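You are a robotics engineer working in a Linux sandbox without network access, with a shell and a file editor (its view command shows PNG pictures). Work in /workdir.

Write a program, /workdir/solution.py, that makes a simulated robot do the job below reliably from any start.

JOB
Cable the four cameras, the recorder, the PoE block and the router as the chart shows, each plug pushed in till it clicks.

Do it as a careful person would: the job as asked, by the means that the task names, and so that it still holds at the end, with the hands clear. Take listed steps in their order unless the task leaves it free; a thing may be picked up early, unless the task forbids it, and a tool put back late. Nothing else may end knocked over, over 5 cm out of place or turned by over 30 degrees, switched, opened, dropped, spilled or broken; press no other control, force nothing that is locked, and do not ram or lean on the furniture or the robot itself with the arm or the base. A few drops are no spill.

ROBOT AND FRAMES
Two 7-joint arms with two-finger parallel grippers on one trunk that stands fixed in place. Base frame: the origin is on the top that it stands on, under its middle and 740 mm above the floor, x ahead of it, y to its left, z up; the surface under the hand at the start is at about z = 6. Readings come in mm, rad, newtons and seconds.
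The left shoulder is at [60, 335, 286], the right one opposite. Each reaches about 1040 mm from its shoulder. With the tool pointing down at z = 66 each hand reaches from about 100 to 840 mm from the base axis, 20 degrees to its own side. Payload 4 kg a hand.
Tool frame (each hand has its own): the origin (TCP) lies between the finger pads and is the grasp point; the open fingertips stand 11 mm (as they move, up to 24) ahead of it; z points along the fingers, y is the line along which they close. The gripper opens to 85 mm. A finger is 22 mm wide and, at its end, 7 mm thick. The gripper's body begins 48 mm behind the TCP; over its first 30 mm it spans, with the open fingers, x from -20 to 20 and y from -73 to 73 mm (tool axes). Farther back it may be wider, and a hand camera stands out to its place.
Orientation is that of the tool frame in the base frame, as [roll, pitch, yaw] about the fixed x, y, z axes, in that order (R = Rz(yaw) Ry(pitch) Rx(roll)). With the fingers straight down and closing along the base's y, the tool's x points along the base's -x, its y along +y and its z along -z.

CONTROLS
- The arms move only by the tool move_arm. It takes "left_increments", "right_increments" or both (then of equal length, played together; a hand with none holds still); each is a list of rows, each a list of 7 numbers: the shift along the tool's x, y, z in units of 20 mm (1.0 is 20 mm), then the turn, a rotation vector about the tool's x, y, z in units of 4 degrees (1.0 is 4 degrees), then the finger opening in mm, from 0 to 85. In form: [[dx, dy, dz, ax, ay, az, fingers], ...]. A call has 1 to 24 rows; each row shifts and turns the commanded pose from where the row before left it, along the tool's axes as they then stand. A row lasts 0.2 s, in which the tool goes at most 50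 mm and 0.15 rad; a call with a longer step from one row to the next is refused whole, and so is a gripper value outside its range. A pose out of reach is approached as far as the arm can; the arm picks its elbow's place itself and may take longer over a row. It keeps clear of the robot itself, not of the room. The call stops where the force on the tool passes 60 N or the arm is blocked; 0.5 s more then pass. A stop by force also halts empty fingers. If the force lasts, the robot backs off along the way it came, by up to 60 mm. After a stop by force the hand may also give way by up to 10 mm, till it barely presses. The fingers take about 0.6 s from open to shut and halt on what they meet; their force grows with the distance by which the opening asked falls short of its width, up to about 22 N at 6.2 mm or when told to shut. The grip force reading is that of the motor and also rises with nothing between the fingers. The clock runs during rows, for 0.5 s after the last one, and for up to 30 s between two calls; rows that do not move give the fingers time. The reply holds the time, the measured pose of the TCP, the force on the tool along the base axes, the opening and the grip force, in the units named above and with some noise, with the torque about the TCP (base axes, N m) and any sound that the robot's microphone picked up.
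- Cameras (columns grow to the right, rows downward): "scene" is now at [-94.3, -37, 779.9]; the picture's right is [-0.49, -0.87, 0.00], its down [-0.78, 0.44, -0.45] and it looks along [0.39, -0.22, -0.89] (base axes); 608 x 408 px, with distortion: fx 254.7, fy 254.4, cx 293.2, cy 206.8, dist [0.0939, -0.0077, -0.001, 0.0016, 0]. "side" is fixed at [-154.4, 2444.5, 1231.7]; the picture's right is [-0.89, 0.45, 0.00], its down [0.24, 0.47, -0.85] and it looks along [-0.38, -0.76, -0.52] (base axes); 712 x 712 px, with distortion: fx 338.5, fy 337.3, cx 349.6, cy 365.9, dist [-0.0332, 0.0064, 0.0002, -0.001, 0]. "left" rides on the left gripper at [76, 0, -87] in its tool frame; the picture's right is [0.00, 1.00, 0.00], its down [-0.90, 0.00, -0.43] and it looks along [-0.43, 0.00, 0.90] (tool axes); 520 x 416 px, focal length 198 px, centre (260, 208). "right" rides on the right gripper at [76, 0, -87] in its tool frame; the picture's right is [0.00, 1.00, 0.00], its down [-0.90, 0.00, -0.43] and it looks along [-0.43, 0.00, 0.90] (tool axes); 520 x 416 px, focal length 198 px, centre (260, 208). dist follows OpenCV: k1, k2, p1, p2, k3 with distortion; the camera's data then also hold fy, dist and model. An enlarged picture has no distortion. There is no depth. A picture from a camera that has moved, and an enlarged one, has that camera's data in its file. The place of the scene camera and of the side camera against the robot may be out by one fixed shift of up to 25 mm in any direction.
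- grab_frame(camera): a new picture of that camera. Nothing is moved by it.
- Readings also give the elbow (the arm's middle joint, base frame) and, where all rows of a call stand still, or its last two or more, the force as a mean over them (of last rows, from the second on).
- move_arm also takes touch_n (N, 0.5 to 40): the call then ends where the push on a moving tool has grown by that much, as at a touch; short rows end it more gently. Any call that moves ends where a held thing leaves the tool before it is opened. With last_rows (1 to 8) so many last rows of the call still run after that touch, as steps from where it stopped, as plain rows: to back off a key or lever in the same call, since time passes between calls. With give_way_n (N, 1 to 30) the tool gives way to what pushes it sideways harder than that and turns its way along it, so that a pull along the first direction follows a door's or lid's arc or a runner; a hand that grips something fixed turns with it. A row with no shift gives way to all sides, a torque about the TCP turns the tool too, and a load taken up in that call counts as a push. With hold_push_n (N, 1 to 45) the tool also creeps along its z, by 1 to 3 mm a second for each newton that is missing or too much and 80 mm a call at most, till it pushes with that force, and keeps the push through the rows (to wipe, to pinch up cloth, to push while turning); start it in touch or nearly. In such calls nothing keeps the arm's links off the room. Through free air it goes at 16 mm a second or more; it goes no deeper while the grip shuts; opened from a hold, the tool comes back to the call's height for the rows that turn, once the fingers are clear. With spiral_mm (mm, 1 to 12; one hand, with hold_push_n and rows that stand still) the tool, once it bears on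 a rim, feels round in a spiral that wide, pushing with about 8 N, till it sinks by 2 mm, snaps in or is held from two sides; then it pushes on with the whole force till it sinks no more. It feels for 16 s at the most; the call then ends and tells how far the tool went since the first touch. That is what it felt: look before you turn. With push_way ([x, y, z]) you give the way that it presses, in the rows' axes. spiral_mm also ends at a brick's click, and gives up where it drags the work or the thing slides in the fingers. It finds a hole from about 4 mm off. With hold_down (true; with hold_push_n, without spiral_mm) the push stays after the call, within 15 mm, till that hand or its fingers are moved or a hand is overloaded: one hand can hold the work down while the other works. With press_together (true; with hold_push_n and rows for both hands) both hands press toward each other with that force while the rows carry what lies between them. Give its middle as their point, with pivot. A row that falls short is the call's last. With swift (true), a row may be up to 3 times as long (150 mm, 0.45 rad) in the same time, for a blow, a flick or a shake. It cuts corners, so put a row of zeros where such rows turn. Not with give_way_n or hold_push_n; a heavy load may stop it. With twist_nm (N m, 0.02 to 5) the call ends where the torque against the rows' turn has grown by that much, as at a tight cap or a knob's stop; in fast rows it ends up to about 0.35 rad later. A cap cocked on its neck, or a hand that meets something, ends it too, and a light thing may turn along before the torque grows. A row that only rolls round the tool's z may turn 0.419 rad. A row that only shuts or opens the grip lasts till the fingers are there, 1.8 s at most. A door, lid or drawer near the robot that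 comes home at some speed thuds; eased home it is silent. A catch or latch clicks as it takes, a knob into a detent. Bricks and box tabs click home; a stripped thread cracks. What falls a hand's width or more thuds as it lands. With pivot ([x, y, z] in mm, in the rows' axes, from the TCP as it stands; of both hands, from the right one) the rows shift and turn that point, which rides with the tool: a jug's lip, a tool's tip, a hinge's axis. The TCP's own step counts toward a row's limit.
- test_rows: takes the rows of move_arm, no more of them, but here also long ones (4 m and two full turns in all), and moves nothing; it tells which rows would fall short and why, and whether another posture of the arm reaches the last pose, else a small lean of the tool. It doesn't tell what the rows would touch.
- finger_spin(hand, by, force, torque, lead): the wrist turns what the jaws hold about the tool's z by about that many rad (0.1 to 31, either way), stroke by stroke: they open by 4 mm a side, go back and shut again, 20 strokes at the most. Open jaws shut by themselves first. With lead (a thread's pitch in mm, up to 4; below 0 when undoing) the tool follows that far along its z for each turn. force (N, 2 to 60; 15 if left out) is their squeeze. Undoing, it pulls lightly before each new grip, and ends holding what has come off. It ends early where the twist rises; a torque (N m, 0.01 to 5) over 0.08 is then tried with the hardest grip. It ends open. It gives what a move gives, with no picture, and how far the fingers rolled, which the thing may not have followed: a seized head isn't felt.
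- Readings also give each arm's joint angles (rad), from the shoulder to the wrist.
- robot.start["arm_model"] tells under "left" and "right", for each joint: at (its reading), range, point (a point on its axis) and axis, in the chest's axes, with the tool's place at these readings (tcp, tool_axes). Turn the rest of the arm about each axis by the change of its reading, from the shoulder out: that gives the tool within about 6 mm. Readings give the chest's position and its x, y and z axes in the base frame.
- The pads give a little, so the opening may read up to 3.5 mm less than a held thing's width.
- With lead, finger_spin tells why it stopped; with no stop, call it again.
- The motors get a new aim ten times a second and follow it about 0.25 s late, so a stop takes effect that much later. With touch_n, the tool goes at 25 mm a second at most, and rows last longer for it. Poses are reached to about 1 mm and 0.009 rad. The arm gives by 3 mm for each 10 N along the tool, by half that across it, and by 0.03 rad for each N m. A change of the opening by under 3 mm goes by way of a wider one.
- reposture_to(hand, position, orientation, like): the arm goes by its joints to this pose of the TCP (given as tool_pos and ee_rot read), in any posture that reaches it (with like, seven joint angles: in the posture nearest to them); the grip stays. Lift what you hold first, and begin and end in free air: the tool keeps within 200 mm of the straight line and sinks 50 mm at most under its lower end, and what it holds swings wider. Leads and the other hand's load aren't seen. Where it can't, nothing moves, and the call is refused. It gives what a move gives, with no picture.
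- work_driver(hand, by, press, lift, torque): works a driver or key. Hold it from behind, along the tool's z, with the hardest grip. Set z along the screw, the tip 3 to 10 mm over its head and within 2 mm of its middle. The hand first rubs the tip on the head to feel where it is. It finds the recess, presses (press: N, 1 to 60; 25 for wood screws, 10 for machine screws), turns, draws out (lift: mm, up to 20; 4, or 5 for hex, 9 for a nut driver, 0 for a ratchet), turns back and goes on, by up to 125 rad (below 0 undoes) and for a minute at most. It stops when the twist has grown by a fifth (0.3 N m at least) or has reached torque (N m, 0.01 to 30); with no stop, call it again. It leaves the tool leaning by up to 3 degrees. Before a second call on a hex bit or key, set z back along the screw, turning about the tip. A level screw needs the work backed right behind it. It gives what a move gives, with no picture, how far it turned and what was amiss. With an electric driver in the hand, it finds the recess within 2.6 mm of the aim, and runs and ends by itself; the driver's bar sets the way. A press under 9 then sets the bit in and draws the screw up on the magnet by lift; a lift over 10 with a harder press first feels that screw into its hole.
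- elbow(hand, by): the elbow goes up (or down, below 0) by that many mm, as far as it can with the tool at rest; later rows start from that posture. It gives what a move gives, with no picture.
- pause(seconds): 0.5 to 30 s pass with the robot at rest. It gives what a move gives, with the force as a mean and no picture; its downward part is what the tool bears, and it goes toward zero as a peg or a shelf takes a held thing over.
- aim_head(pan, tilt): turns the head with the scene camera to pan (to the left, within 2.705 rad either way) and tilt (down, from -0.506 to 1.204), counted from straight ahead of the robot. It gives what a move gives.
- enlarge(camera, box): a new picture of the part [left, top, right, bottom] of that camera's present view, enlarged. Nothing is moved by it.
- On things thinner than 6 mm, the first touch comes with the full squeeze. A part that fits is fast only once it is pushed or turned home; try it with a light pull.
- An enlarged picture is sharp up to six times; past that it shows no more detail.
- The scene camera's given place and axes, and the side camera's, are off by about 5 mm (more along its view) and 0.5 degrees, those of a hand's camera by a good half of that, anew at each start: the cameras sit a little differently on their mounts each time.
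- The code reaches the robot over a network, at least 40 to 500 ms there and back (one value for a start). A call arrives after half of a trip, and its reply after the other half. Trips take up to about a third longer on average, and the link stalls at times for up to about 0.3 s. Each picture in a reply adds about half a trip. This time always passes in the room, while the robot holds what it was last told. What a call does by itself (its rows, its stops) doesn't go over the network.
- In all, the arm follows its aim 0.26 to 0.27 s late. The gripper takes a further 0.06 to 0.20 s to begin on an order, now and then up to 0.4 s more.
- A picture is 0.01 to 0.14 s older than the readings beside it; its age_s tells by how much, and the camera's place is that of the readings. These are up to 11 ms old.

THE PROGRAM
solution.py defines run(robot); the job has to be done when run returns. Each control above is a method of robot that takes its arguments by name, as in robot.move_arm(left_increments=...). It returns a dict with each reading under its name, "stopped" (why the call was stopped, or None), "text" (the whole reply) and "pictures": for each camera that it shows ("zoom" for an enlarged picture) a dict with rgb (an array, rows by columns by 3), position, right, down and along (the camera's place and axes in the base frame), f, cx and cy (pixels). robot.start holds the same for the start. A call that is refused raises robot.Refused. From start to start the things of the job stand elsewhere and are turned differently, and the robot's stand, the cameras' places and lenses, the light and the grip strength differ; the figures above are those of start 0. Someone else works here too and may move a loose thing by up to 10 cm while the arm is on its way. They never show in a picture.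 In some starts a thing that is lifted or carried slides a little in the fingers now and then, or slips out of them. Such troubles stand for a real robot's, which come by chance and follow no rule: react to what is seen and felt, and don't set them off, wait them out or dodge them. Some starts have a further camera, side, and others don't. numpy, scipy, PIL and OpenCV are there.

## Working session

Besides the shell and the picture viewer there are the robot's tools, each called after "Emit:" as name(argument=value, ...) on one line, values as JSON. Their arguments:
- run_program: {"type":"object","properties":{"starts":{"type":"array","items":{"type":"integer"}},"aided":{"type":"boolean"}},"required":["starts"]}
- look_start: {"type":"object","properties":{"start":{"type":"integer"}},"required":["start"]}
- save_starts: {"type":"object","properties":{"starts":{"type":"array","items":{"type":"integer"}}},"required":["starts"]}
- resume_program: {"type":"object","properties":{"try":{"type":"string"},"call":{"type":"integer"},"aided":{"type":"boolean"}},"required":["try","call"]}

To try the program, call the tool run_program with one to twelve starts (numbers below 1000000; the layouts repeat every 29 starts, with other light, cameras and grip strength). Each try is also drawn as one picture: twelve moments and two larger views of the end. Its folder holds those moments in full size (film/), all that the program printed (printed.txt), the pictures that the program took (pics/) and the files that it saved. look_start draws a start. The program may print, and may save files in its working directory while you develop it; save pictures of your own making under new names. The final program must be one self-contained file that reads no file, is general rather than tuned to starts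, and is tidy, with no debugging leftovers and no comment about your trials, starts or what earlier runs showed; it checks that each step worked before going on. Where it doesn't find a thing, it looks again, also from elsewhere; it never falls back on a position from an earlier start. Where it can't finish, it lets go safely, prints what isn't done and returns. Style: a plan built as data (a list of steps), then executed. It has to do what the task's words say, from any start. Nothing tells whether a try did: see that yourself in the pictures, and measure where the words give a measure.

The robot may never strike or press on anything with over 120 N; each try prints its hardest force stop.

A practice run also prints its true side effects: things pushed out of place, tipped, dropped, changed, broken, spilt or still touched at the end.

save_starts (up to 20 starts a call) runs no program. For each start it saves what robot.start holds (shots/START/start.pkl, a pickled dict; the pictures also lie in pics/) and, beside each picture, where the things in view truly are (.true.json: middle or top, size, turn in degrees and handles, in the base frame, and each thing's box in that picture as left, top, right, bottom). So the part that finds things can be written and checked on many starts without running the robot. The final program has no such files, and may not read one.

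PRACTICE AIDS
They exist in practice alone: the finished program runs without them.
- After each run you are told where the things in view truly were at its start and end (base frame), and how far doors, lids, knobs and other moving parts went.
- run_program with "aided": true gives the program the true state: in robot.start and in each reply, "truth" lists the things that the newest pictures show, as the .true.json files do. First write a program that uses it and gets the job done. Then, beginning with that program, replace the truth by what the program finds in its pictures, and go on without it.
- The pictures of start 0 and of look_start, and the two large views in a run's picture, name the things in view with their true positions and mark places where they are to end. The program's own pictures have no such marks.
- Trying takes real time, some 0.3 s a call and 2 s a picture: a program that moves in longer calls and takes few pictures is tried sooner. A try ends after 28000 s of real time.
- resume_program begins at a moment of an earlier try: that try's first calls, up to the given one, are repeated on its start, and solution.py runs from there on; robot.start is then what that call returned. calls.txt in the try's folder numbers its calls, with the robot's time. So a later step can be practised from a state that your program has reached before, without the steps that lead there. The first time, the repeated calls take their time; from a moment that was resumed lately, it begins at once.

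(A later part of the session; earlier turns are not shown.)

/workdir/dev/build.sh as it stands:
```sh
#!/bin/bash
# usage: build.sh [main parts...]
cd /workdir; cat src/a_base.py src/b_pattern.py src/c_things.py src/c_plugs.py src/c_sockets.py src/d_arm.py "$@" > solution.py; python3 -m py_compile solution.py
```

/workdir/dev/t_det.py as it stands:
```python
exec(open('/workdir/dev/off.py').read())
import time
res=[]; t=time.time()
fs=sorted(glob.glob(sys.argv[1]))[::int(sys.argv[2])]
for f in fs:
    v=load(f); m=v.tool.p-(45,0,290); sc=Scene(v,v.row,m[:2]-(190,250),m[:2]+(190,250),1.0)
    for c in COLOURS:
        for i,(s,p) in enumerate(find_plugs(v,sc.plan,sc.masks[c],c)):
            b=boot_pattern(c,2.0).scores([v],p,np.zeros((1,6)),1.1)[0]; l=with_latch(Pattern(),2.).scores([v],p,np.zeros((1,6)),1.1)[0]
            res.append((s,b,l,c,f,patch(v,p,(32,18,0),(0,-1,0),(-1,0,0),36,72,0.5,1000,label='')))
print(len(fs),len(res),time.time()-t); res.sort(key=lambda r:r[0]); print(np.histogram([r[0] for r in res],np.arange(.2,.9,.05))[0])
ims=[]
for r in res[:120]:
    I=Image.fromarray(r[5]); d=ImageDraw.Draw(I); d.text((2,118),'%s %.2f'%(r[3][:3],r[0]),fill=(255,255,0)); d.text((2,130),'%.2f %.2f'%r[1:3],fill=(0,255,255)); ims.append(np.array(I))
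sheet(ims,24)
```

View /workdir/v/a.png

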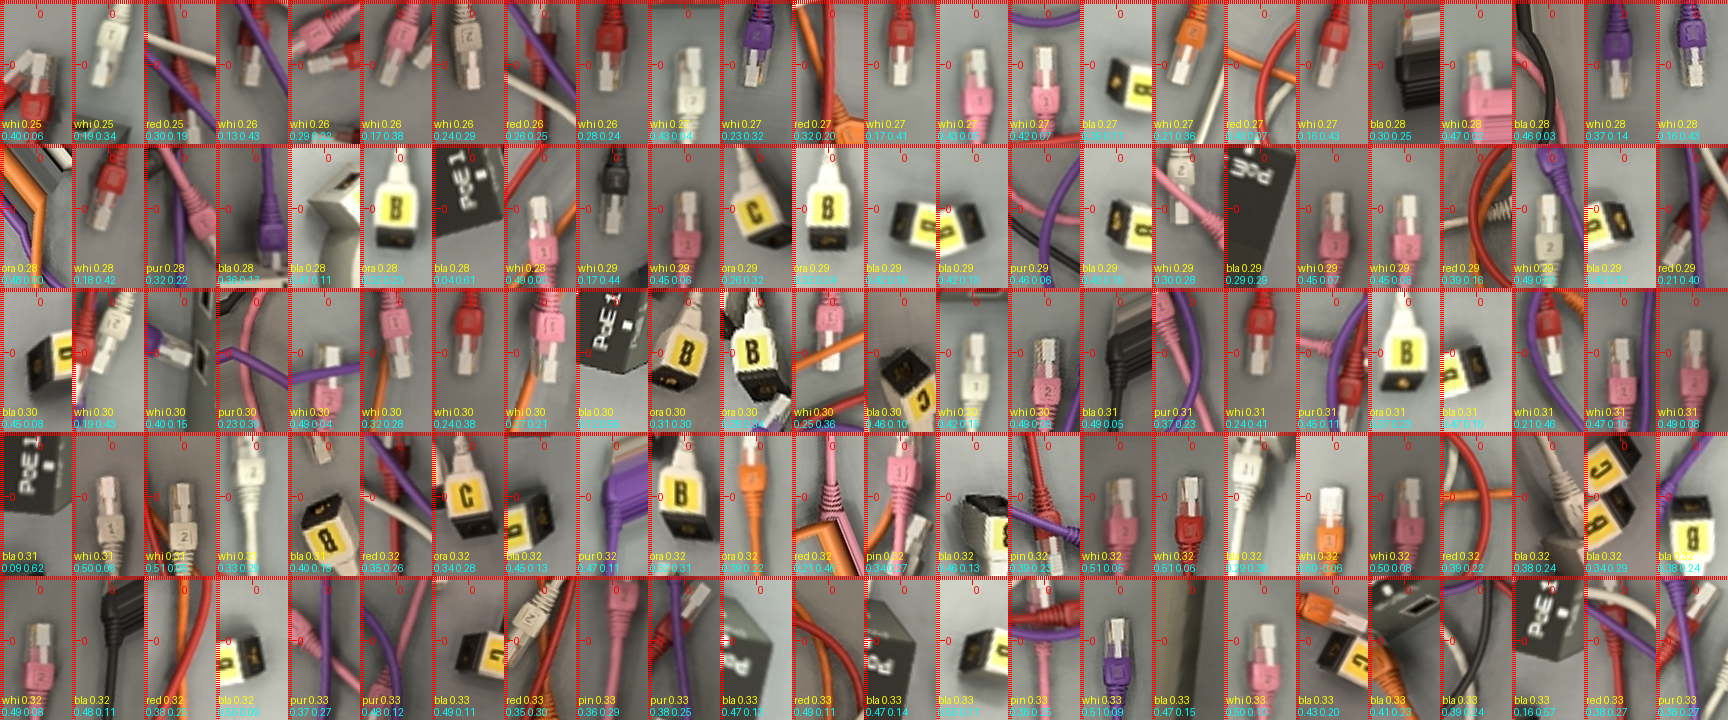

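```bash
cd /workdir && sed -i 's/for r in res\[:120\]:/for r in [r for r in res if r[0]>float(sys.argv[3])][:120]:/' dev/t_det.py && python3 dev/t_det.py 'runs/013*/*survey.pkl' 3 0.385
```

```text
34 513 106.10299563407898
[  0  52 100  78  32  15  41  33  51  60  48   3   0]
(720, 1728, 3)
```

View /workdir/v/a.png

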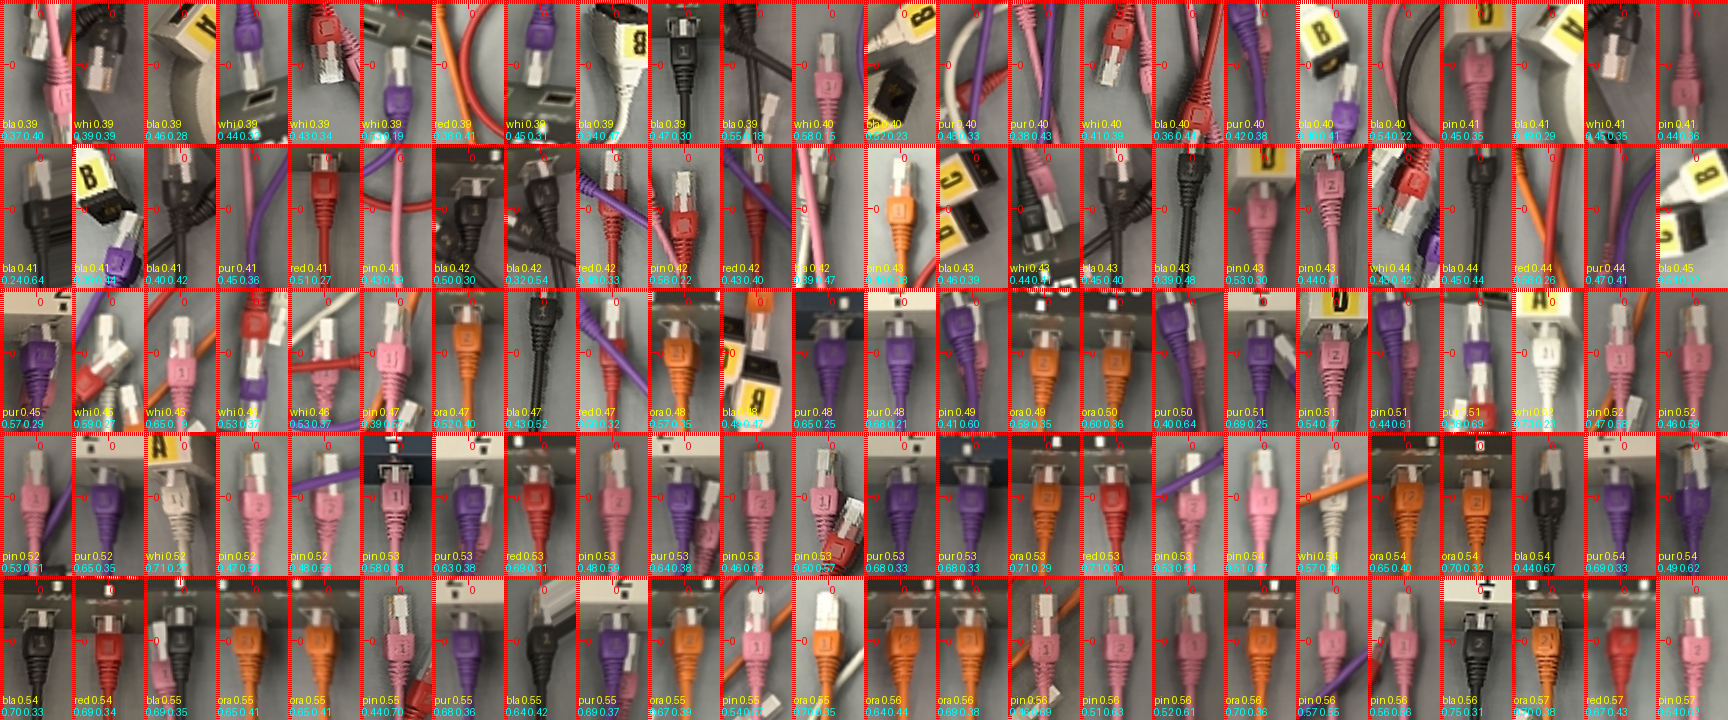

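```bash
cd /workdir && wc -l src/*.py && cat dev/b.sh
```

```text
  252 src/a_base.py
  119 src/b_pattern.py
   89 src/c_plugs.py
   43 src/c_sockets.py
  100 src/c_things.py
  235 src/d_arm.py
   48 src/e_scene.py
  470 src/g_job.py
   11 src/y_dev.py
   31 src/z_exp.py
   23 src/z_survey.py
 1421 total
#!/bin/bash
cd /workdir; dev/build.sh src/e_scene.py src/g_job.py "$@" && python3 dev/lint.py
```

```bash
cd /workdir && cat src/a_base.py src/b_pattern.py
```

```text
"""Cables four cameras, a recorder, a PoE block and a router with six patch leads.

The hand cameras find everything. Lengths are in mm and, unless said otherwise, angles in degrees.
A thing's own frame has x along the way a plug goes in, y to the left and z up.
"""
import itertools
import pickle  #dev
import re
import time  #dev
from collections import namedtuple

import cv2
import numpy as np
from scipy import ndimage
from scipy.optimize import least_squares
from scipy.spatial.transform import Rotation

X, Y, Z = np.eye(3)
DOWN = np.diag([-1.0, 1.0, -1.0])
LOG = []  #dev
def note(*a):  #dev
    with open('log.txt', 'a') as f:  #dev
        print('%6.1f' % (LOG[0].reply['time'] if LOG else 0), *[np.round(x, 2).tolist() if isinstance(x, (np.ndarray, float, np.floating)) else x for x in a], file=f)  #dev

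def keep(view, name, **more):  #dev
    keep.n = getattr(keep, 'n', 0) + 1  #dev
    row = LOG[0].row  #dev
    pickle.dump(dict(view.kept, row=row and (row.p, row.R), truth=LOG[0].reply.get('truth'), **more), open('%03d_%s.pkl' % (keep.n, name.replace(' ', '')), 'wb'))  #dev


class Trouble(Exception):
    """A step didn't work; the plan may try it again."""


# ---------------------------------------------------------------- geometry

def turn(axis, degrees):
    return Rotation.from_rotvec(np.radians(degrees) * np.asarray(axis, float)).as_matrix()


def angle_of(R):
    return np.degrees(np.arccos(np.clip((np.trace(R) - 1) / 2, -1, 1)))


def wrapped(degrees):
    return (degrees + 180) % 360 - 180


class Pose:
    def __init__(self, p=(0, 0, 0), R=np.eye(3)):
        self.p, self.R = np.array(p, float), R
    def __repr__(self):  #dev
        return '<%.1f %.1f %.1f | %.1f %.1f %.1f>' % (*self.p, *self.angles)  #dev

    @staticmethod
    def at(p, heading=0.0, dip=0.0, roll=0.0):
        return Pose(p, Rotation.from_euler('ZYX', [heading, dip, roll], degrees=True).as_matrix())

    @property
    def angles(self):
        """Heading, dip (nose down) and roll."""
        R = self.R
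        return np.degrees([np.arctan2(R[1, 0], R[0, 0]), -np.arcsin(np.clip(R[2, 0], -1, 1)),
                           np.arctan2(R[2, 1], R[2, 2])])

    @property
    def heading(self):
        return self.angles[0]

    def __mul__(self, other):
        return Pose(self.p + self.R @ other.p, self.R @ other.R)

    def __call__(self, points):
        return self.p + np.asarray(points, float) @ self.R.T

    def inverse(self):
        return Pose(-self.R.T @ self.p, self.R.T)

    def moved(self, x=0.0, y=0.0, z=0.0):
        """Shifted along the base's axes."""
        return Pose(self.p + [x, y, z], self.R)

    def ahead(self, x=0.0, y=0.0, z=0.0):
        """Shifted along its own axes."""
        return Pose(self([x, y, z]), self.R)

    def at_height(self, z):
        return self.moved(z=z - self.p[2])

    def level(self):
        return Pose.at(self.p, self.heading)

    def between(self, goal, part):
        swing = Rotation.from_matrix(self.R.T @ goal.R).as_rotvec()
        return Pose(self.p + (goal.p - self.p) * part, self.R @ Rotation.from_rotvec(swing * part).as_matrix())

    def nearest_towards(self, goal, pose):
        """The pose on the line to the goal that is nearest to the given one."""
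        way = goal.p - self.p
        return self.between(goal, (pose.p - self.p) @ way / max(way @ way, 1e-6))

    def towards(self, goal, mm, degrees):
        """Even steps to the goal, none longer than mm or degrees."""
        swing = Rotation.from_matrix(self.R.T @ goal.R).as_rotvec()
        n = int(np.ceil(max(np.linalg.norm(goal.p - self.p) / mm, np.degrees(np.linalg.norm(swing)) / degrees, 1e-6)))
        parts = np.arange(1, n + 1) / n
        turns = Rotation.from_rotvec(np.outer(parts, swing)).as_matrix()
        return [Pose(self.p + (goal.p - self.p) * u, self.R @ r) for u, r in zip(parts, turns)]


def hand_at(p, heading=0.0, lean=0.0):
    """The fingers point down, or by lean along the heading; the camera trails behind them."""
    return Pose(p, turn(Z, heading) @ turn(Y, -lean) @ DOWN)


class Chain:
    """An arm's kinematics, from the robot's own model of it."""

    def __init__(self, model, chest):
        self.at = np.array(model['at'])
        self.low, self.high = np.array(model['range']).T
        self.axes = np.array(model['axis'], float)
        self.axes /= np.linalg.norm(self.axes, axis=1)[:, None]
        self.points = np.vstack([model['point'], model['tcp']]) + chest
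        self.tool = Rotation.from_matrix(np.array(model['tool_axes']).T).as_matrix()
        points, axes, upright = self.forward(np.zeros(7))
        self.signs, self.upright = np.sign(axes.sum(1)), upright.R
        self.shoulder = np.append(points[0, :2], points[1, 2])
        self.lengths = np.diff(points[1::2, 2])

    def forward(self, q):
        """The joints' points and axes, and the tool's pose."""
        R, t, points, axes = np.eye(3), np.zeros(3), [], []
        turns = Rotation.from_rotvec(self.axes * (q - self.at)[:, None]).as_matrix()
        for axis, point, r in zip(self.axes, self.points, turns):
            points.append(R @ point + t)
            axes.append(R @ axis)
            t, R = t + R @ (point - r @ point), R @ r
        points.append(R @ self.points[7] + t)
        return np.array(points), np.array(axes), Pose(points[7], R @ self.tool)

    def posture(self, pose, swivel, flipped):
        """Joint angles for a pose, with the elbow swung from its top by swivel; None out of reach."""
        upper, fore, hand = self.lengths
        aim = pose.p.copy()
        for _ in range(3):
            wrist = aim - pose.R[:, 2] * hand - self.shoulder
            span = np.linalg.norm(wrist)
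            bend = (span ** 2 - upper ** 2 - fore ** 2) / (2 * upper * fore)
            if abs(bend) > 0.99:
                return None
            way = wrist / span
            up = turn(way, swivel) @ (Z - way * way[2]) / np.hypot(*way[:2])
            along = (span ** 2 + upper ** 2 - fore ** 2) / (2 * span * upper)
            elbow = way * along + up * np.sqrt(1 - along ** 2)
            q = [np.arctan2(elbow[1], elbow[0]), np.arccos(elbow[2])]
            frame = Rotation.from_euler('ZY', q).as_matrix()
            q += [np.arctan2(wrist @ frame[:, 1], wrist @ frame[:, 0]), np.arccos(bend)]
            M = (frame @ Rotation.from_euler('ZY', q[2:]).as_matrix()).T @ pose.R @ self.upright.T
            q += [np.arctan2(M[1, 2], M[0, 2]), np.arccos(np.clip(M[2, 2], -1, 1)), np.arctan2(M[2, 1], -M[2, 0])]
            if flipped:
                q[4:] = q[4] + np.pi, -q[5], q[6] + np.pi
            q = np.radians(wrapped(np.degrees(q) * self.signs))
            aim += pose.p - self.forward(q)[2].p
        return q

    def follow(self, q, route):
        """The postures that the arm passes through when its tool goes along the route."""
        points, axes, tool = self.forward(q)
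        last = tool
        for goal in route:
            for step in last.towards(goal, 20, 6):
                for _ in range(2):
                    J = np.vstack([np.cross(axes, points[7] - points[:7]).T / 1000, axes.T])
                    miss = np.append((step.p - tool.p) / 1000, Rotation.from_matrix(step.R @ tool.R.T).as_rotvec())
                    q = q + J.T @ np.linalg.solve(J @ J.T + 1e-5 * np.eye(6), miss)
                    points, axes, tool = self.forward(q)
                yield q, points, tool, np.linalg.norm(step.p - tool.p)
            last = goal


# ---------------------------------------------------------------- pictures

CAMERA = Pose([76, 0, -87], np.array([[0, 1, 0], [-0.9028, 0, -0.43], [-0.43, 0, 0.9028]]).T)


def fingertips(opening):
    """How far the fingertips stand ahead of the tool's origin."""
    return 24.5 - 13.5 * (opening / 85) ** 2


class View:
    """A hand camera's picture, placed in the base frame."""

    def __init__(self, picture, opening, correction=Pose(), shift=np.zeros(3)):
        axes = np.array([picture['right'], picture['down'], picture['along']], float).T
        self.given = Pose(picture['position'], Rotation.from_matrix(axes).as_matrix())
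        self.camera = self.given.moved(*shift) * correction
        self.tool = self.given.moved(*shift) * CAMERA.inverse()
        self.picture, self.rgb, self.opening, self.blurred = picture, picture['rgb'], opening, {}
        self.kept = dict(pic=picture, opening=opening, corr=(correction.p, correction.R), shift=shift)  #dev
        self.f, self.centre = picture['f'], np.array([picture['cx'], picture['cy']]) - 0.5

    def project(self, points):
        seen = (points - self.camera.p) @ self.camera.R
        return seen[..., :2] / np.maximum(seen[..., 2:], 1.0) * self.f + self.centre

    def cast(self, pixels, z):
        """Where the pixels' rays meet the level z."""
        flat = (np.asarray(pixels, float) - self.centre) / self.f
        rays = np.concatenate([flat, np.ones(flat.shape[:-1] + (1,))], -1) @ self.camera.R.T
        return self.camera.p + rays * (z - self.camera.p[2]) / rays[..., 2:]

    def sample(self, image, points):
        uv = self.project(points).astype(np.float32)
        return cv2.remap(image, uv[..., 0], uv[..., 1], cv2.INTER_LINEAR, borderMode=cv2.BORDER_REPLICATE)

    def shows(self, points):
        """Which points lie in the picture and aren't behind the fingers."""
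        uv = self.project(points)
        shown = (uv > 0).all(-1) & (uv < np.array(self.rgb.shape[1::-1]) - 1).all(-1)
        eye = self.tool.inverse()(self.camera.p)
        ray = self.tool.inverse()(points) - eye
        for side in (11.0, -11.0):
            part = (side - eye[0]) / np.minimum(ray[..., 0], -1e-6)
            behind_tip = fingertips(self.opening) + 1 - (eye[2] + part * ray[..., 2])
            beside = np.abs(eye[1] + part * ray[..., 1]) - self.opening / 2
            shown &= (part > 1) | (behind_tip < 0) | (beside > 10 + behind_tip) | ((beside < -1) & (behind_tip < 55))
        return shown

    def logs(self, blur=0.0):
        """Logarithms of red, green and blue: their differences don't depend on the light."""
        blur = round(blur, 1)
        if blur not in self.blurred:
            image = self.rgb.astype(np.float32)
            self.blurred[blur] = np.log((cv2.GaussianBlur(image, (0, 0), blur) if blur else image) + 10)
        return self.blurred[blur]


class Plan:
    """A picture of a level as seen from above: rows run along x, columns along y."""

    def __init__(self, low, high, z, grain):
        self.low, self.grain = np.array(low, float), grain
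        x, y = np.meshgrid(np.arange(low[0], high[0], grain), np.arange(low[1], high[1], grain), indexing='ij')
        self.points = np.stack([x, y, np.full_like(x, z)], -1)

    def cell(self, points):
        return (np.asarray(points)[..., :2] - self.low) / self.grain

    def of(self, view):
        return view.sample(view.logs(), self.points), view.shows(self.points)


BRIGHT = np.array([1.0, 1.0, 1.0]) / 3
YELLOW = np.array([0.5, 0.5, -1.0])
BLUE = np.array([-1.0, 0.0, 1.0])


class Pattern:
    """The edges of a thing, each with the change of colour that one expects when crossing it inwards."""

    def __init__(self):
        self.points, self.inward, self.facing, self.cues = (np.zeros((0, 3)) for _ in range(4))

    def edge(self, start, end, inward, facing, cue, spacing):
        n = max(2, round(np.linalg.norm(np.subtract(end, start)) / spacing))
        points = start + np.outer((np.arange(n) + 0.5) / n, np.subtract(end, start))
        self.points = np.vstack([self.points, points])
        self.inward = np.vstack([self.inward, np.tile(inward, (n, 1))])
        self.facing = np.vstack([self.facing, np.tile(facing, (n, 1))])
        self.cues = np.vstack([self.cues, np.tile(cue, (n, 1))])
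        return self

    def panel(self, x, y, z, cue, spacing, sides='+-lr'):
        """A rectangle on top (z is a number) or in front (x is a number); the other two are ranges.

        Its sides are l and r along y, and + and - along the other range.
        """
        on_top = np.ndim(z) == 0
        way, facing, span = (X, Z, x) if on_top else (Z, -X, z)
        level = Z * z if on_top else X * x
        for side, value, inward in (('-', span[0], way), ('+', span[1], -way)):
            if side in sides:
                self.edge(level + way * value + Y * y[0], level + way * value + Y * y[1], inward, facing, cue, spacing)
        for side, value, inward in (('r', y[0], Y), ('l', y[1], -Y)):
            if side in sides:
                self.edge(level + Y * value + way * span[0], level + Y * value + way * span[1], inward, facing, cue, spacing)
        return self

    def scores(self, views, pose, changes, gap):
        """How well the views agree, from -1 to 1, with the pose changed by each (x, y, z, roll, dip, heading)."""
        middle = self.points.mean(0)
        turns = pose.R @ Rotation.from_rotvec(np.radians(changes[:, 3:])).as_matrix()
        middles = pose(middle + changes[:, :3])[:, None]
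        total = np.zeros(len(changes))
        for view in views:
            sight = pose.inverse()(view.camera.p) - self.points
            seen = (sight * self.facing).sum(1) > 0.1 * np.linalg.norm(sight, axis=1)
            if not seen.any():
                continue
            pixel = np.linalg.norm(sight, axis=1).mean() / view.f
            image = view.logs(max(0.6, 0.5 * gap / pixel))
            inner, outer = (middles + (self.points - middle + side * gap * self.inward)[seen] @ turns.transpose(0, 2, 1)
                            for side in (1, -1))
            step = ((view.sample(image, inner) - view.sample(image, outer)) * self.cues[seen]).sum(-1)
            total += (step / (np.abs(step) + 0.2) * view.shows(inner)).mean(1)
        return total / len(views)

    def changed(self, pose, change):
        middle = self.points.mean(0)
        swing = Rotation.from_rotvec(np.radians(change[3:])).as_matrix()
        return pose * Pose(middle + change[:3] - swing @ middle, swing)

    def fit(self, views, pose, ranges, gaps, samples=320):
        """The best pose within the ranges around the given one, and its score; each gap is a finer search."""
        random = np.random.default_rng(0)
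        ranges = np.array(ranges, float)
        size = self.points.var(0)
        per_mm = np.append(np.ones(3), np.degrees(1 / np.sqrt(size.sum() - size + 1)))
        changes = random.uniform(-ranges, ranges, (samples * 5, 6))
        for gap in gaps:
            for spread in (0.8, 0.5, 0.3, 0.15):
                best = changes[np.argsort(-self.scores(views, pose, changes, gap))[:samples // 16]]
                noise = random.normal(0, np.minimum(ranges / 2, gap * per_mm) * spread, (samples, 6))
                noise[::16] = 0
                changes = np.clip(np.repeat(best, 16, 0) + noise, -ranges, ranges)
        scores = self.scores(views, pose, changes, gaps[-1])
        best = changes[np.argsort(-scores)[:12]]
        alike = (np.abs(best - best[0]) < gaps[-1] * per_mm).all(1)
        return self.changed(pose, best[alike].mean(0)), scores.max()

    def edges_seen(self, view, pose, reach):
        """For the points whose edge shows within reach: their indices, pixels, and the edge's normal in mm a pixel."""
        steps = np.linspace(-reach, reach, 25)
        lines = pose(self.points[:, None] + steps[:, None] * self.inward[:, None])
        colours = np.exp(view.sample(view.logs(0.7), lines))
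        slopes = np.gradient((colours / colours.mean(1, keepdims=True) * self.cues[:, None]).sum(-1), axis=1)
        weights = np.maximum(slopes - 0.6 * slopes.max(1, keepdims=True), 0) + 1e-9
        offsets = weights @ steps / weights.sum(1)
        sight = pose.inverse()(view.camera.p) - self.points
        good = np.flatnonzero((np.maximum(slopes, 0).sum(1) > 0.12) & (slopes.sum(1) > 0.06) & view.shows(lines[:, 12])
                              & (weights @ steps ** 2 / weights.sum(1) - offsets ** 2 < (reach / 3) ** 2)
                              & ((sight * self.facing).sum(1) > 0.1 * np.linalg.norm(sight, axis=1)))
        points = (self.points + offsets[:, None] * self.inward)[good]
        pixels = view.project(pose(points))
        along = view.project(pose(points + np.cross(self.inward, self.facing)[good])) - pixels
        normals = along[:, ::-1] * [1, -1] / np.linalg.norm(along, axis=1, keepdims=True)
        return good, pixels, normals * np.linalg.norm(sight[good], axis=1, keepdims=True) / view.f

    def refine(self, views, pose, expected, doubts, reaches=(0.9, 0.5)):
        """Lays the edges on those in the views, weighed against an expected pose with its six doubts.

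        Gives the pose, and the share of the edges that agree with it.
        """
        middle = self.points.mean(0)

        def misses(change):
            moved = self.changed(pose, change)
            off = expected.inverse() * moved
            turned = np.degrees(Rotation.from_matrix(off.R).as_rotvec())
            edges = [((view.project(moved(self.points[good])) - pixels) * normals).sum(1) / 0.2
                     for view, (good, pixels, normals) in zip(views, seen)]
            edges = np.concatenate(edges)
            return np.concatenate([np.append(off(middle) - middle, turned) / doubts, edges / (1 + edges ** 2) ** 0.25])

        for reach in reaches:
            seen = [self.edges_seen(view, pose, reach) for view in views]
            result = least_squares(misses, np.zeros(6))
            pose = self.changed(pose, result.x)
        return pose, (np.abs(result.fun[6:]) < 1).sum() / (len(self.points) * len(views))
```

```bash
cd /workdir && cat src/c_things.py src/c_plugs.py src/c_sockets.py
```

```text
# ---------------------------------------------------------------- the things on the bench
# The row of devices has its origin on the bench, under the recorder's port PoE 1.

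RECORDER_TOP = 41.2
RECORDER_MARKS = np.array([[3.5, y, RECORDER_TOP] for y in (0, -32, -64, -96, -160)])

ROW = (Pattern()
       .panel((0, 152), (-184, 24), RECORDER_TOP, -BRIGHT, 12)
       .panel((0, 92), (-317, -209), 34.0, BRIGHT, 10)
       .panel((0, 80), (-453, -341), 34.0, BLUE - BRIGHT, 10))

MARKS = Pattern()
for mark in RECORDER_MARKS:
    MARKS.panel((mark[0] - 2.1, mark[0] + 2.1), (mark[1] - 1.6, mark[1] + 1.6), RECORDER_TOP, BRIGHT, 1.0)

PORTS = {'camera A': (0, 204, 14.2), 'recorder PoE 1': (0, 0, 16.2), 'recorder PoE 2': (0, -32, 16.2),
         'recorder PoE 3': (0, -64, 16.2), 'recorder LAN': (0, -160, 16.2), 'router 1': (0, -232, 16.2),
         'router 2': (0, -264, 16.2), 'PoE block uplink': (0, -366, 16.2), 'PoE block 1': (0, -404, 16.2),
         'camera D': (0, -530, 14.2)}
OPENING = Pattern().panel(0, (-6.3, 6.3), (-4.1, 7.0), -BRIGHT, 1.0)

# What stands about the row and has to be kept clear of: a box's lowest and highest corner, and a radius around it.
FAR = 2000
OBSTACLES = np.array([
    (-FAR, -FAR, -FAR, FAR, -640, FAR, 0),    # side wall
    (340, -FAR, -FAR, FAR, FAR, FAR, 0),      # back wall
    (-FAR, -FAR, -FAR, FAR, FAR, 0, 0),       # bench
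    (195, -520, 0, FAR, 0, 360, 0),           # chart
    (175, 18, 0, FAR, 165, 132, 0),           # bullet cameras
    (65, 204, 0, 65, 204, 15, 43),            # dome camera A: foot, ball and port
    (65, 204, 0, 65, 204, 59, 34),
    (0, 192, 0, 30, 216, 27, 0),
    (65, -530, 0, 65, -530, 15, 43),          # dome camera D
    (65, -530, 0, 65, -530, 59, 34),
    (0, -542, 0, 30, -518, 27, 0),
    (0, -455, 0, 152, 24, 42, 0),             # recorder, router and PoE block
    (20, 385, 0, FAR, FAR, 330, 0),           # the neighbouring job's chart
], float)


def room_at(points):
    """How far points in the row's frame are from the nearest obstacle."""
    points = np.asarray(points)[..., None, :]
    outside = np.maximum(np.maximum(OBSTACLES[:, :3] - points, points - OBSTACLES[:, 3:6]), 0)
    return (np.linalg.norm(outside, axis=-1) - OBSTACLES[:, 6]).min(-1)


def find_row(views):
    """The row's pose and a score, from wide views."""
    grid = np.array([(x, y, 0, 0, 0, 0) for x in range(250, 560, 6) for y in range(-250, 360, 6)], float)
    best = grid[ROW.scores(views, Pose(), grid, 8.0).argmax()]
    return ROW.fit(views, Pose(best[:3]), (10, 10, 0, 0, 0, 5), (5.0, 2.5))


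def find_marks(view, row, slack):
    """The white marks over the recorder's ports that the view shows, and their pixels."""
    steps = np.arange(-slack, slack + 0.1, 0.7)
    grid = np.array([(x, y, 0, 0, 0, heading) for x in steps for y in steps for heading in (-0.8, 0, 0.8)])
    best = grid[MARKS.scores([view], row, grid, 0.9).argmax()]
    pose, score = MARKS.fit([view], MARKS.changed(row, best), (1.5, 1.5, 0, 0, 0, 1), (0.8,), 96)
    marks, pixels = [], []
    for mark in RECORDER_MARKS:
        centre = pose(mark)
        for _ in range(2):
            plan = Plan(centre[:2] - 3.2, centre[:2] + 3.25, centre[2], 0.1)
            light = view.sample(view.rgb, plan.points).mean(-1)
            dark, bright = np.percentile(light, [25, 90])
            weight = np.clip((light - dark) / (bright - dark + 1), 0.3, 0.7) - 0.3 + 1e-9
            centre = np.tensordot(weight, plan.points, 2) / weight.sum()
        if bright > 2 * dark and np.linalg.norm(centre - pose(mark)) < 1.2 and view.shows(plan.points).all():
            marks.append(mark)
            pixels.append(view.project(centre))
    note('marks', pose, score, len(marks))  #dev
    return np.reshape(marks, (-1, 3)), np.reshape(pixels, (-1, 2))


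def calibrate(views, row):
    """How the camera really sits on its mount, and the row's pose, from views of the recorder's marks."""
    def unpack(v):
        return Pose(v[:3], Rotation.from_rotvec(np.radians(v[3:6])).as_matrix()), Pose.at(v[6:9], v[9])

    def misses(v):
        correction, pose = unpack(v)
        rows = [v[:3] / 3, v[3:6] / 0.3, v[8:9] / 0.2]
        for view, (marks, pixels) in zip(views, sightings):
            view.camera = view.tool * CAMERA * correction
            rows.append((view.project(pose(marks)) - pixels).ravel() / 0.2)
        return np.concatenate(rows)

    values = [0] * 6 + [*row.p, row.heading]
    for slack in (20, 6, 2):
        sightings = [find_marks(view, unpack(values)[1], slack) for view in views]
        values = least_squares(misses, values, loss='soft_l1').x
        miss = np.percentile(np.abs(misses(values)), 90) * 0.2
        note('calibration', values, miss)  #dev
    if miss > 0.8 or sum(len(marks) >= 3 for marks, _ in sightings) < len(views) - 1:
        raise Trouble("the recorder's marks weren't seen well")
    return unpack(values)


# ---------------------------------------------------------------- the leads
# A plug's origin is in its middle.

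TIP, SEATED = 22.3, 13.5   # the plug's tip, and how far that goes into a port
BOOT = -3.5                # the middle of the block that the fingers hold

# Each lead's colour against the bench's, as logarithms of red, green and blue, and the cue for its edges.
Colour = namedtuple('Colour', 'tint cue')
COLOURS = {'white': Colour((0.37, 0.34, 0.29), 2 * BRIGHT),
           'black': Colour((-1.0, -1.03, -1.06), -BRIGHT),
           'red': Colour((0.06, -0.78, -0.85), np.array([0.8, -0.4, -0.4])),
           'orange': Colour((0.25, -0.28, -0.79), np.array([0.7, 0.0, -0.7])),
           'pink': Colour((0.33, -0.11, 0.01), np.array([1.6, -1.2, -0.4])),
           'purple': Colour((-0.35, -0.67, -0.14), np.array([0.2, -1.4, 1.2]))}


def with_latch(pattern, spacing):
    pattern.edge((22.4, -2.6, 5.3), (22.4, 2.6, 5.3), -X, Z, BRIGHT, spacing / 2)
    for side in (1, -1):
        pattern.edge((12.3, side * 2.93, 5.5), (22, side * 2.93, 5.2), -side * Y, Z, BRIGHT, spacing)
        pattern.edge((11.9, side * 1.9, 5.6), (11.9, side * 2.7, 5.6), X, Z, BRIGHT, spacing / 2)
        pattern.edge((3.5, side * 1.6, 7.6), (11.5, side * 1.6, 5.9), -side * Y, Z, BRIGHT, spacing)
    return pattern.edge((2.7, -1.3, 7.6), (2.7, 1.3, 7.6), X, Z, BRIGHT, spacing / 3)


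def with_ribs(pattern, cue, spacing):
    for side in (1, -1):
        pattern.edge((-11, side * 5.1, 0), (-22, side * 3.5, 0), -side * Y, Z, cue, spacing)
        pattern.edge((-25, side * 2.35, 0), (-33, side * 2.35, 0), -side * Y, Z, cue, spacing)
    return pattern


def boot_pattern(colour, spacing, half_width=6.6, top=4.8):
    """A plug's coloured part, which looks much the same whichever way up it lies."""
    cue, pattern = COLOURS[colour].cue, Pattern()
    for side in (1, -1):
        pattern.edge((-7.5, side * half_width, top - 1.5), (3, side * half_width, top - 1.5), -side * Y, Z, cue, spacing * 0.7)
        pattern.edge((3.3, side * (half_width - 2), top), (3.3, side * (half_width - 0.6), top), -X, Z, cue, spacing / 4)
    return with_ribs(pattern, cue, spacing)


def plug_pattern(colour, spacing):
    return with_latch(boot_pattern(colour, spacing), spacing)


def held_pattern(colour):
    """What shows of a plug between the fingers, where its boot lies in their shade."""
    pattern = with_ribs(with_latch(Pattern(), 1.0), COLOURS[colour].cue, 2.5)
    for side in (1, -1):
        pattern.edge((3.3, side * 2.5, 4.8), (3.3, side * 5.0, 4.8), -X, Z, -BRIGHT, 0.6)
    return pattern


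def lead_masks(view, plan):
    """Where on the plan each colour shows."""
    logs, shown = plan.of(view)
    coarse = max(1, round(1.5 / plan.grain))
    levels = np.clip((logs[::coarse, ::coarse] - 2.3) * 75, 0, 255).astype(np.uint8)
    bench = cv2.resize(cv2.medianBlur(levels, 41), logs.shape[1::-1]) / 75 + 2.3
    misfits = []
    for tint in [(0, 0, 0), (-0.25, -0.25, -0.25), *(colour.tint for colour in COLOURS.values())]:
        off = logs - bench - tint
        misfits.append(off.var(-1) / 0.06 ** 2 + off.mean(-1) ** 2 / 0.2 ** 2)
    nearest = np.argmin(misfits, 0)
    return {name: (nearest == index) & shown for index, name in enumerate(COLOURS, 2)}


def find_plugs(view, plan, mask, colour):
    """(score, pose) for each plug of that colour that lies on the plan, the plainest first."""
    width = ndimage.distance_transform_edt(ndimage.binary_fill_holes(ndimage.binary_closing(mask, iterations=2))) * plan.grain
    peaks = np.argwhere((width == ndimage.maximum_filter(width, round(11 / plan.grain))) & (width > 3.5) & (width < 10))
    pattern, tried, found = plug_pattern(colour, 2.0), [], []
    for peak in sorted(peaks, key=lambda cell: -width[tuple(cell)]):
        middle = plan.points[tuple(peak)]
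        if len(tried) == 8 or any(np.linalg.norm(middle - other) < 7 for other in tried):
            continue
        tried.append(middle)
        guesses = [Pose.at(middle, heading).ahead(-BOOT) for heading in range(0, 360, 10)]
        guesses.sort(key=lambda pose: -pattern.scores([view], pose, np.zeros((1, 6)), 2.0)[0])
        other = next(pose for pose in guesses if abs(wrapped(pose.heading - guesses[0].heading)) > 35)
        found.append(max((pattern.fit([view], guess, (5, 4, 0, 0, 0, 15), (1.8, 1.1), 96)[::-1]
                          for guess in (guesses[0], other)), key=lambda entry: entry[0]))
    plugs = []
    for score, pose in sorted(found, key=lambda entry: -entry[0]):
        if score > 0.25 and all(np.linalg.norm(pose.p - other.p) > 11 for _, other in plugs):
            plugs.append((score, pose))
    return plugs


# ---------------------------------------------------------------- the bullet cameras' loose sockets
# A socket's origin is in its face, on the line along which a plug goes in.

SOCKETS = {'camera B': 'B', 'camera C': 'C'}
SOCKET_AXIS = 8.6
LABEL = np.array([11.6, 0, 11.2])
SOCKET = (Pattern()
          .panel((LABEL[0] - 7.5, LABEL[0] + 7.5), (-7.5, 7.5), LABEL[2], YELLOW, 1.2)
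          .edge((3, -8, 10.6), (3, 8, 10.6), X, Z, BRIGHT, 1.0))


def label_mask(view, plan):
    logs, shown = plan.of(view)
    logs = logs - np.median(logs[shown], 0)
    return (logs @ YELLOW > 0.55) & (logs[..., 0] - logs[..., 1] < 0.33) & shown


def letter_on(view, socket):
    """B has a bar across its middle, where C is open."""
    def shade(x, y):
        return view.sample(view.logs(), socket(LABEL + np.stack(np.meshgrid(x, y, [0]), -1)[:, :, 0]))[..., :2].mean()
    paper, stem = shade([-4, 0, 4], [-5.5, 5.5]), shade([-2, 0, 2], [1.6, 2.2])
    note('letter', paper, stem, shade([0, 0.4, 0.8], [-1.4, -0.6, 0.2]))  #dev
    return 'B' if shade([0, 0.4, 0.8], [-1.4, -0.6, 0.2]) < (paper + stem) / 2 else 'C'


def find_sockets(view, row):
    """The poses of the sockets that lie with their labels up, by their letters."""
    plan = Plan(row.p[:2] + (-70, -20), row.p[:2] + (200, 182), SOCKET_AXIS + LABEL[2], 0.5)
    patches, count = ndimage.label(ndimage.binary_fill_holes(ndimage.binary_closing(label_mask(view, plan), iterations=2)))
    found = []
    for index in range(1, count + 1):
        points = plan.points[patches == index]
        if 90 < len(points) * plan.grain ** 2 < 400:
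            guesses = [Pose.at(points.mean(0), heading).ahead(*-LABEL) for heading in range(0, 360, 10)]
            guess = max(guesses, key=lambda pose: SOCKET.scores([view], pose, np.zeros((1, 6)), 1.5)[0])
            pose, score = SOCKET.fit([view], guess, (2, 2, 0, 0, 0, 8), (1.5, 0.8), 96)
            note('socket', row.inverse() * pose, score)  #dev
            if score > 0.35:
                found.append((score, letter_on(view, pose), pose))
    return {letter: pose for _, letter, pose in sorted(found, key=lambda entry: entry[0])}
```

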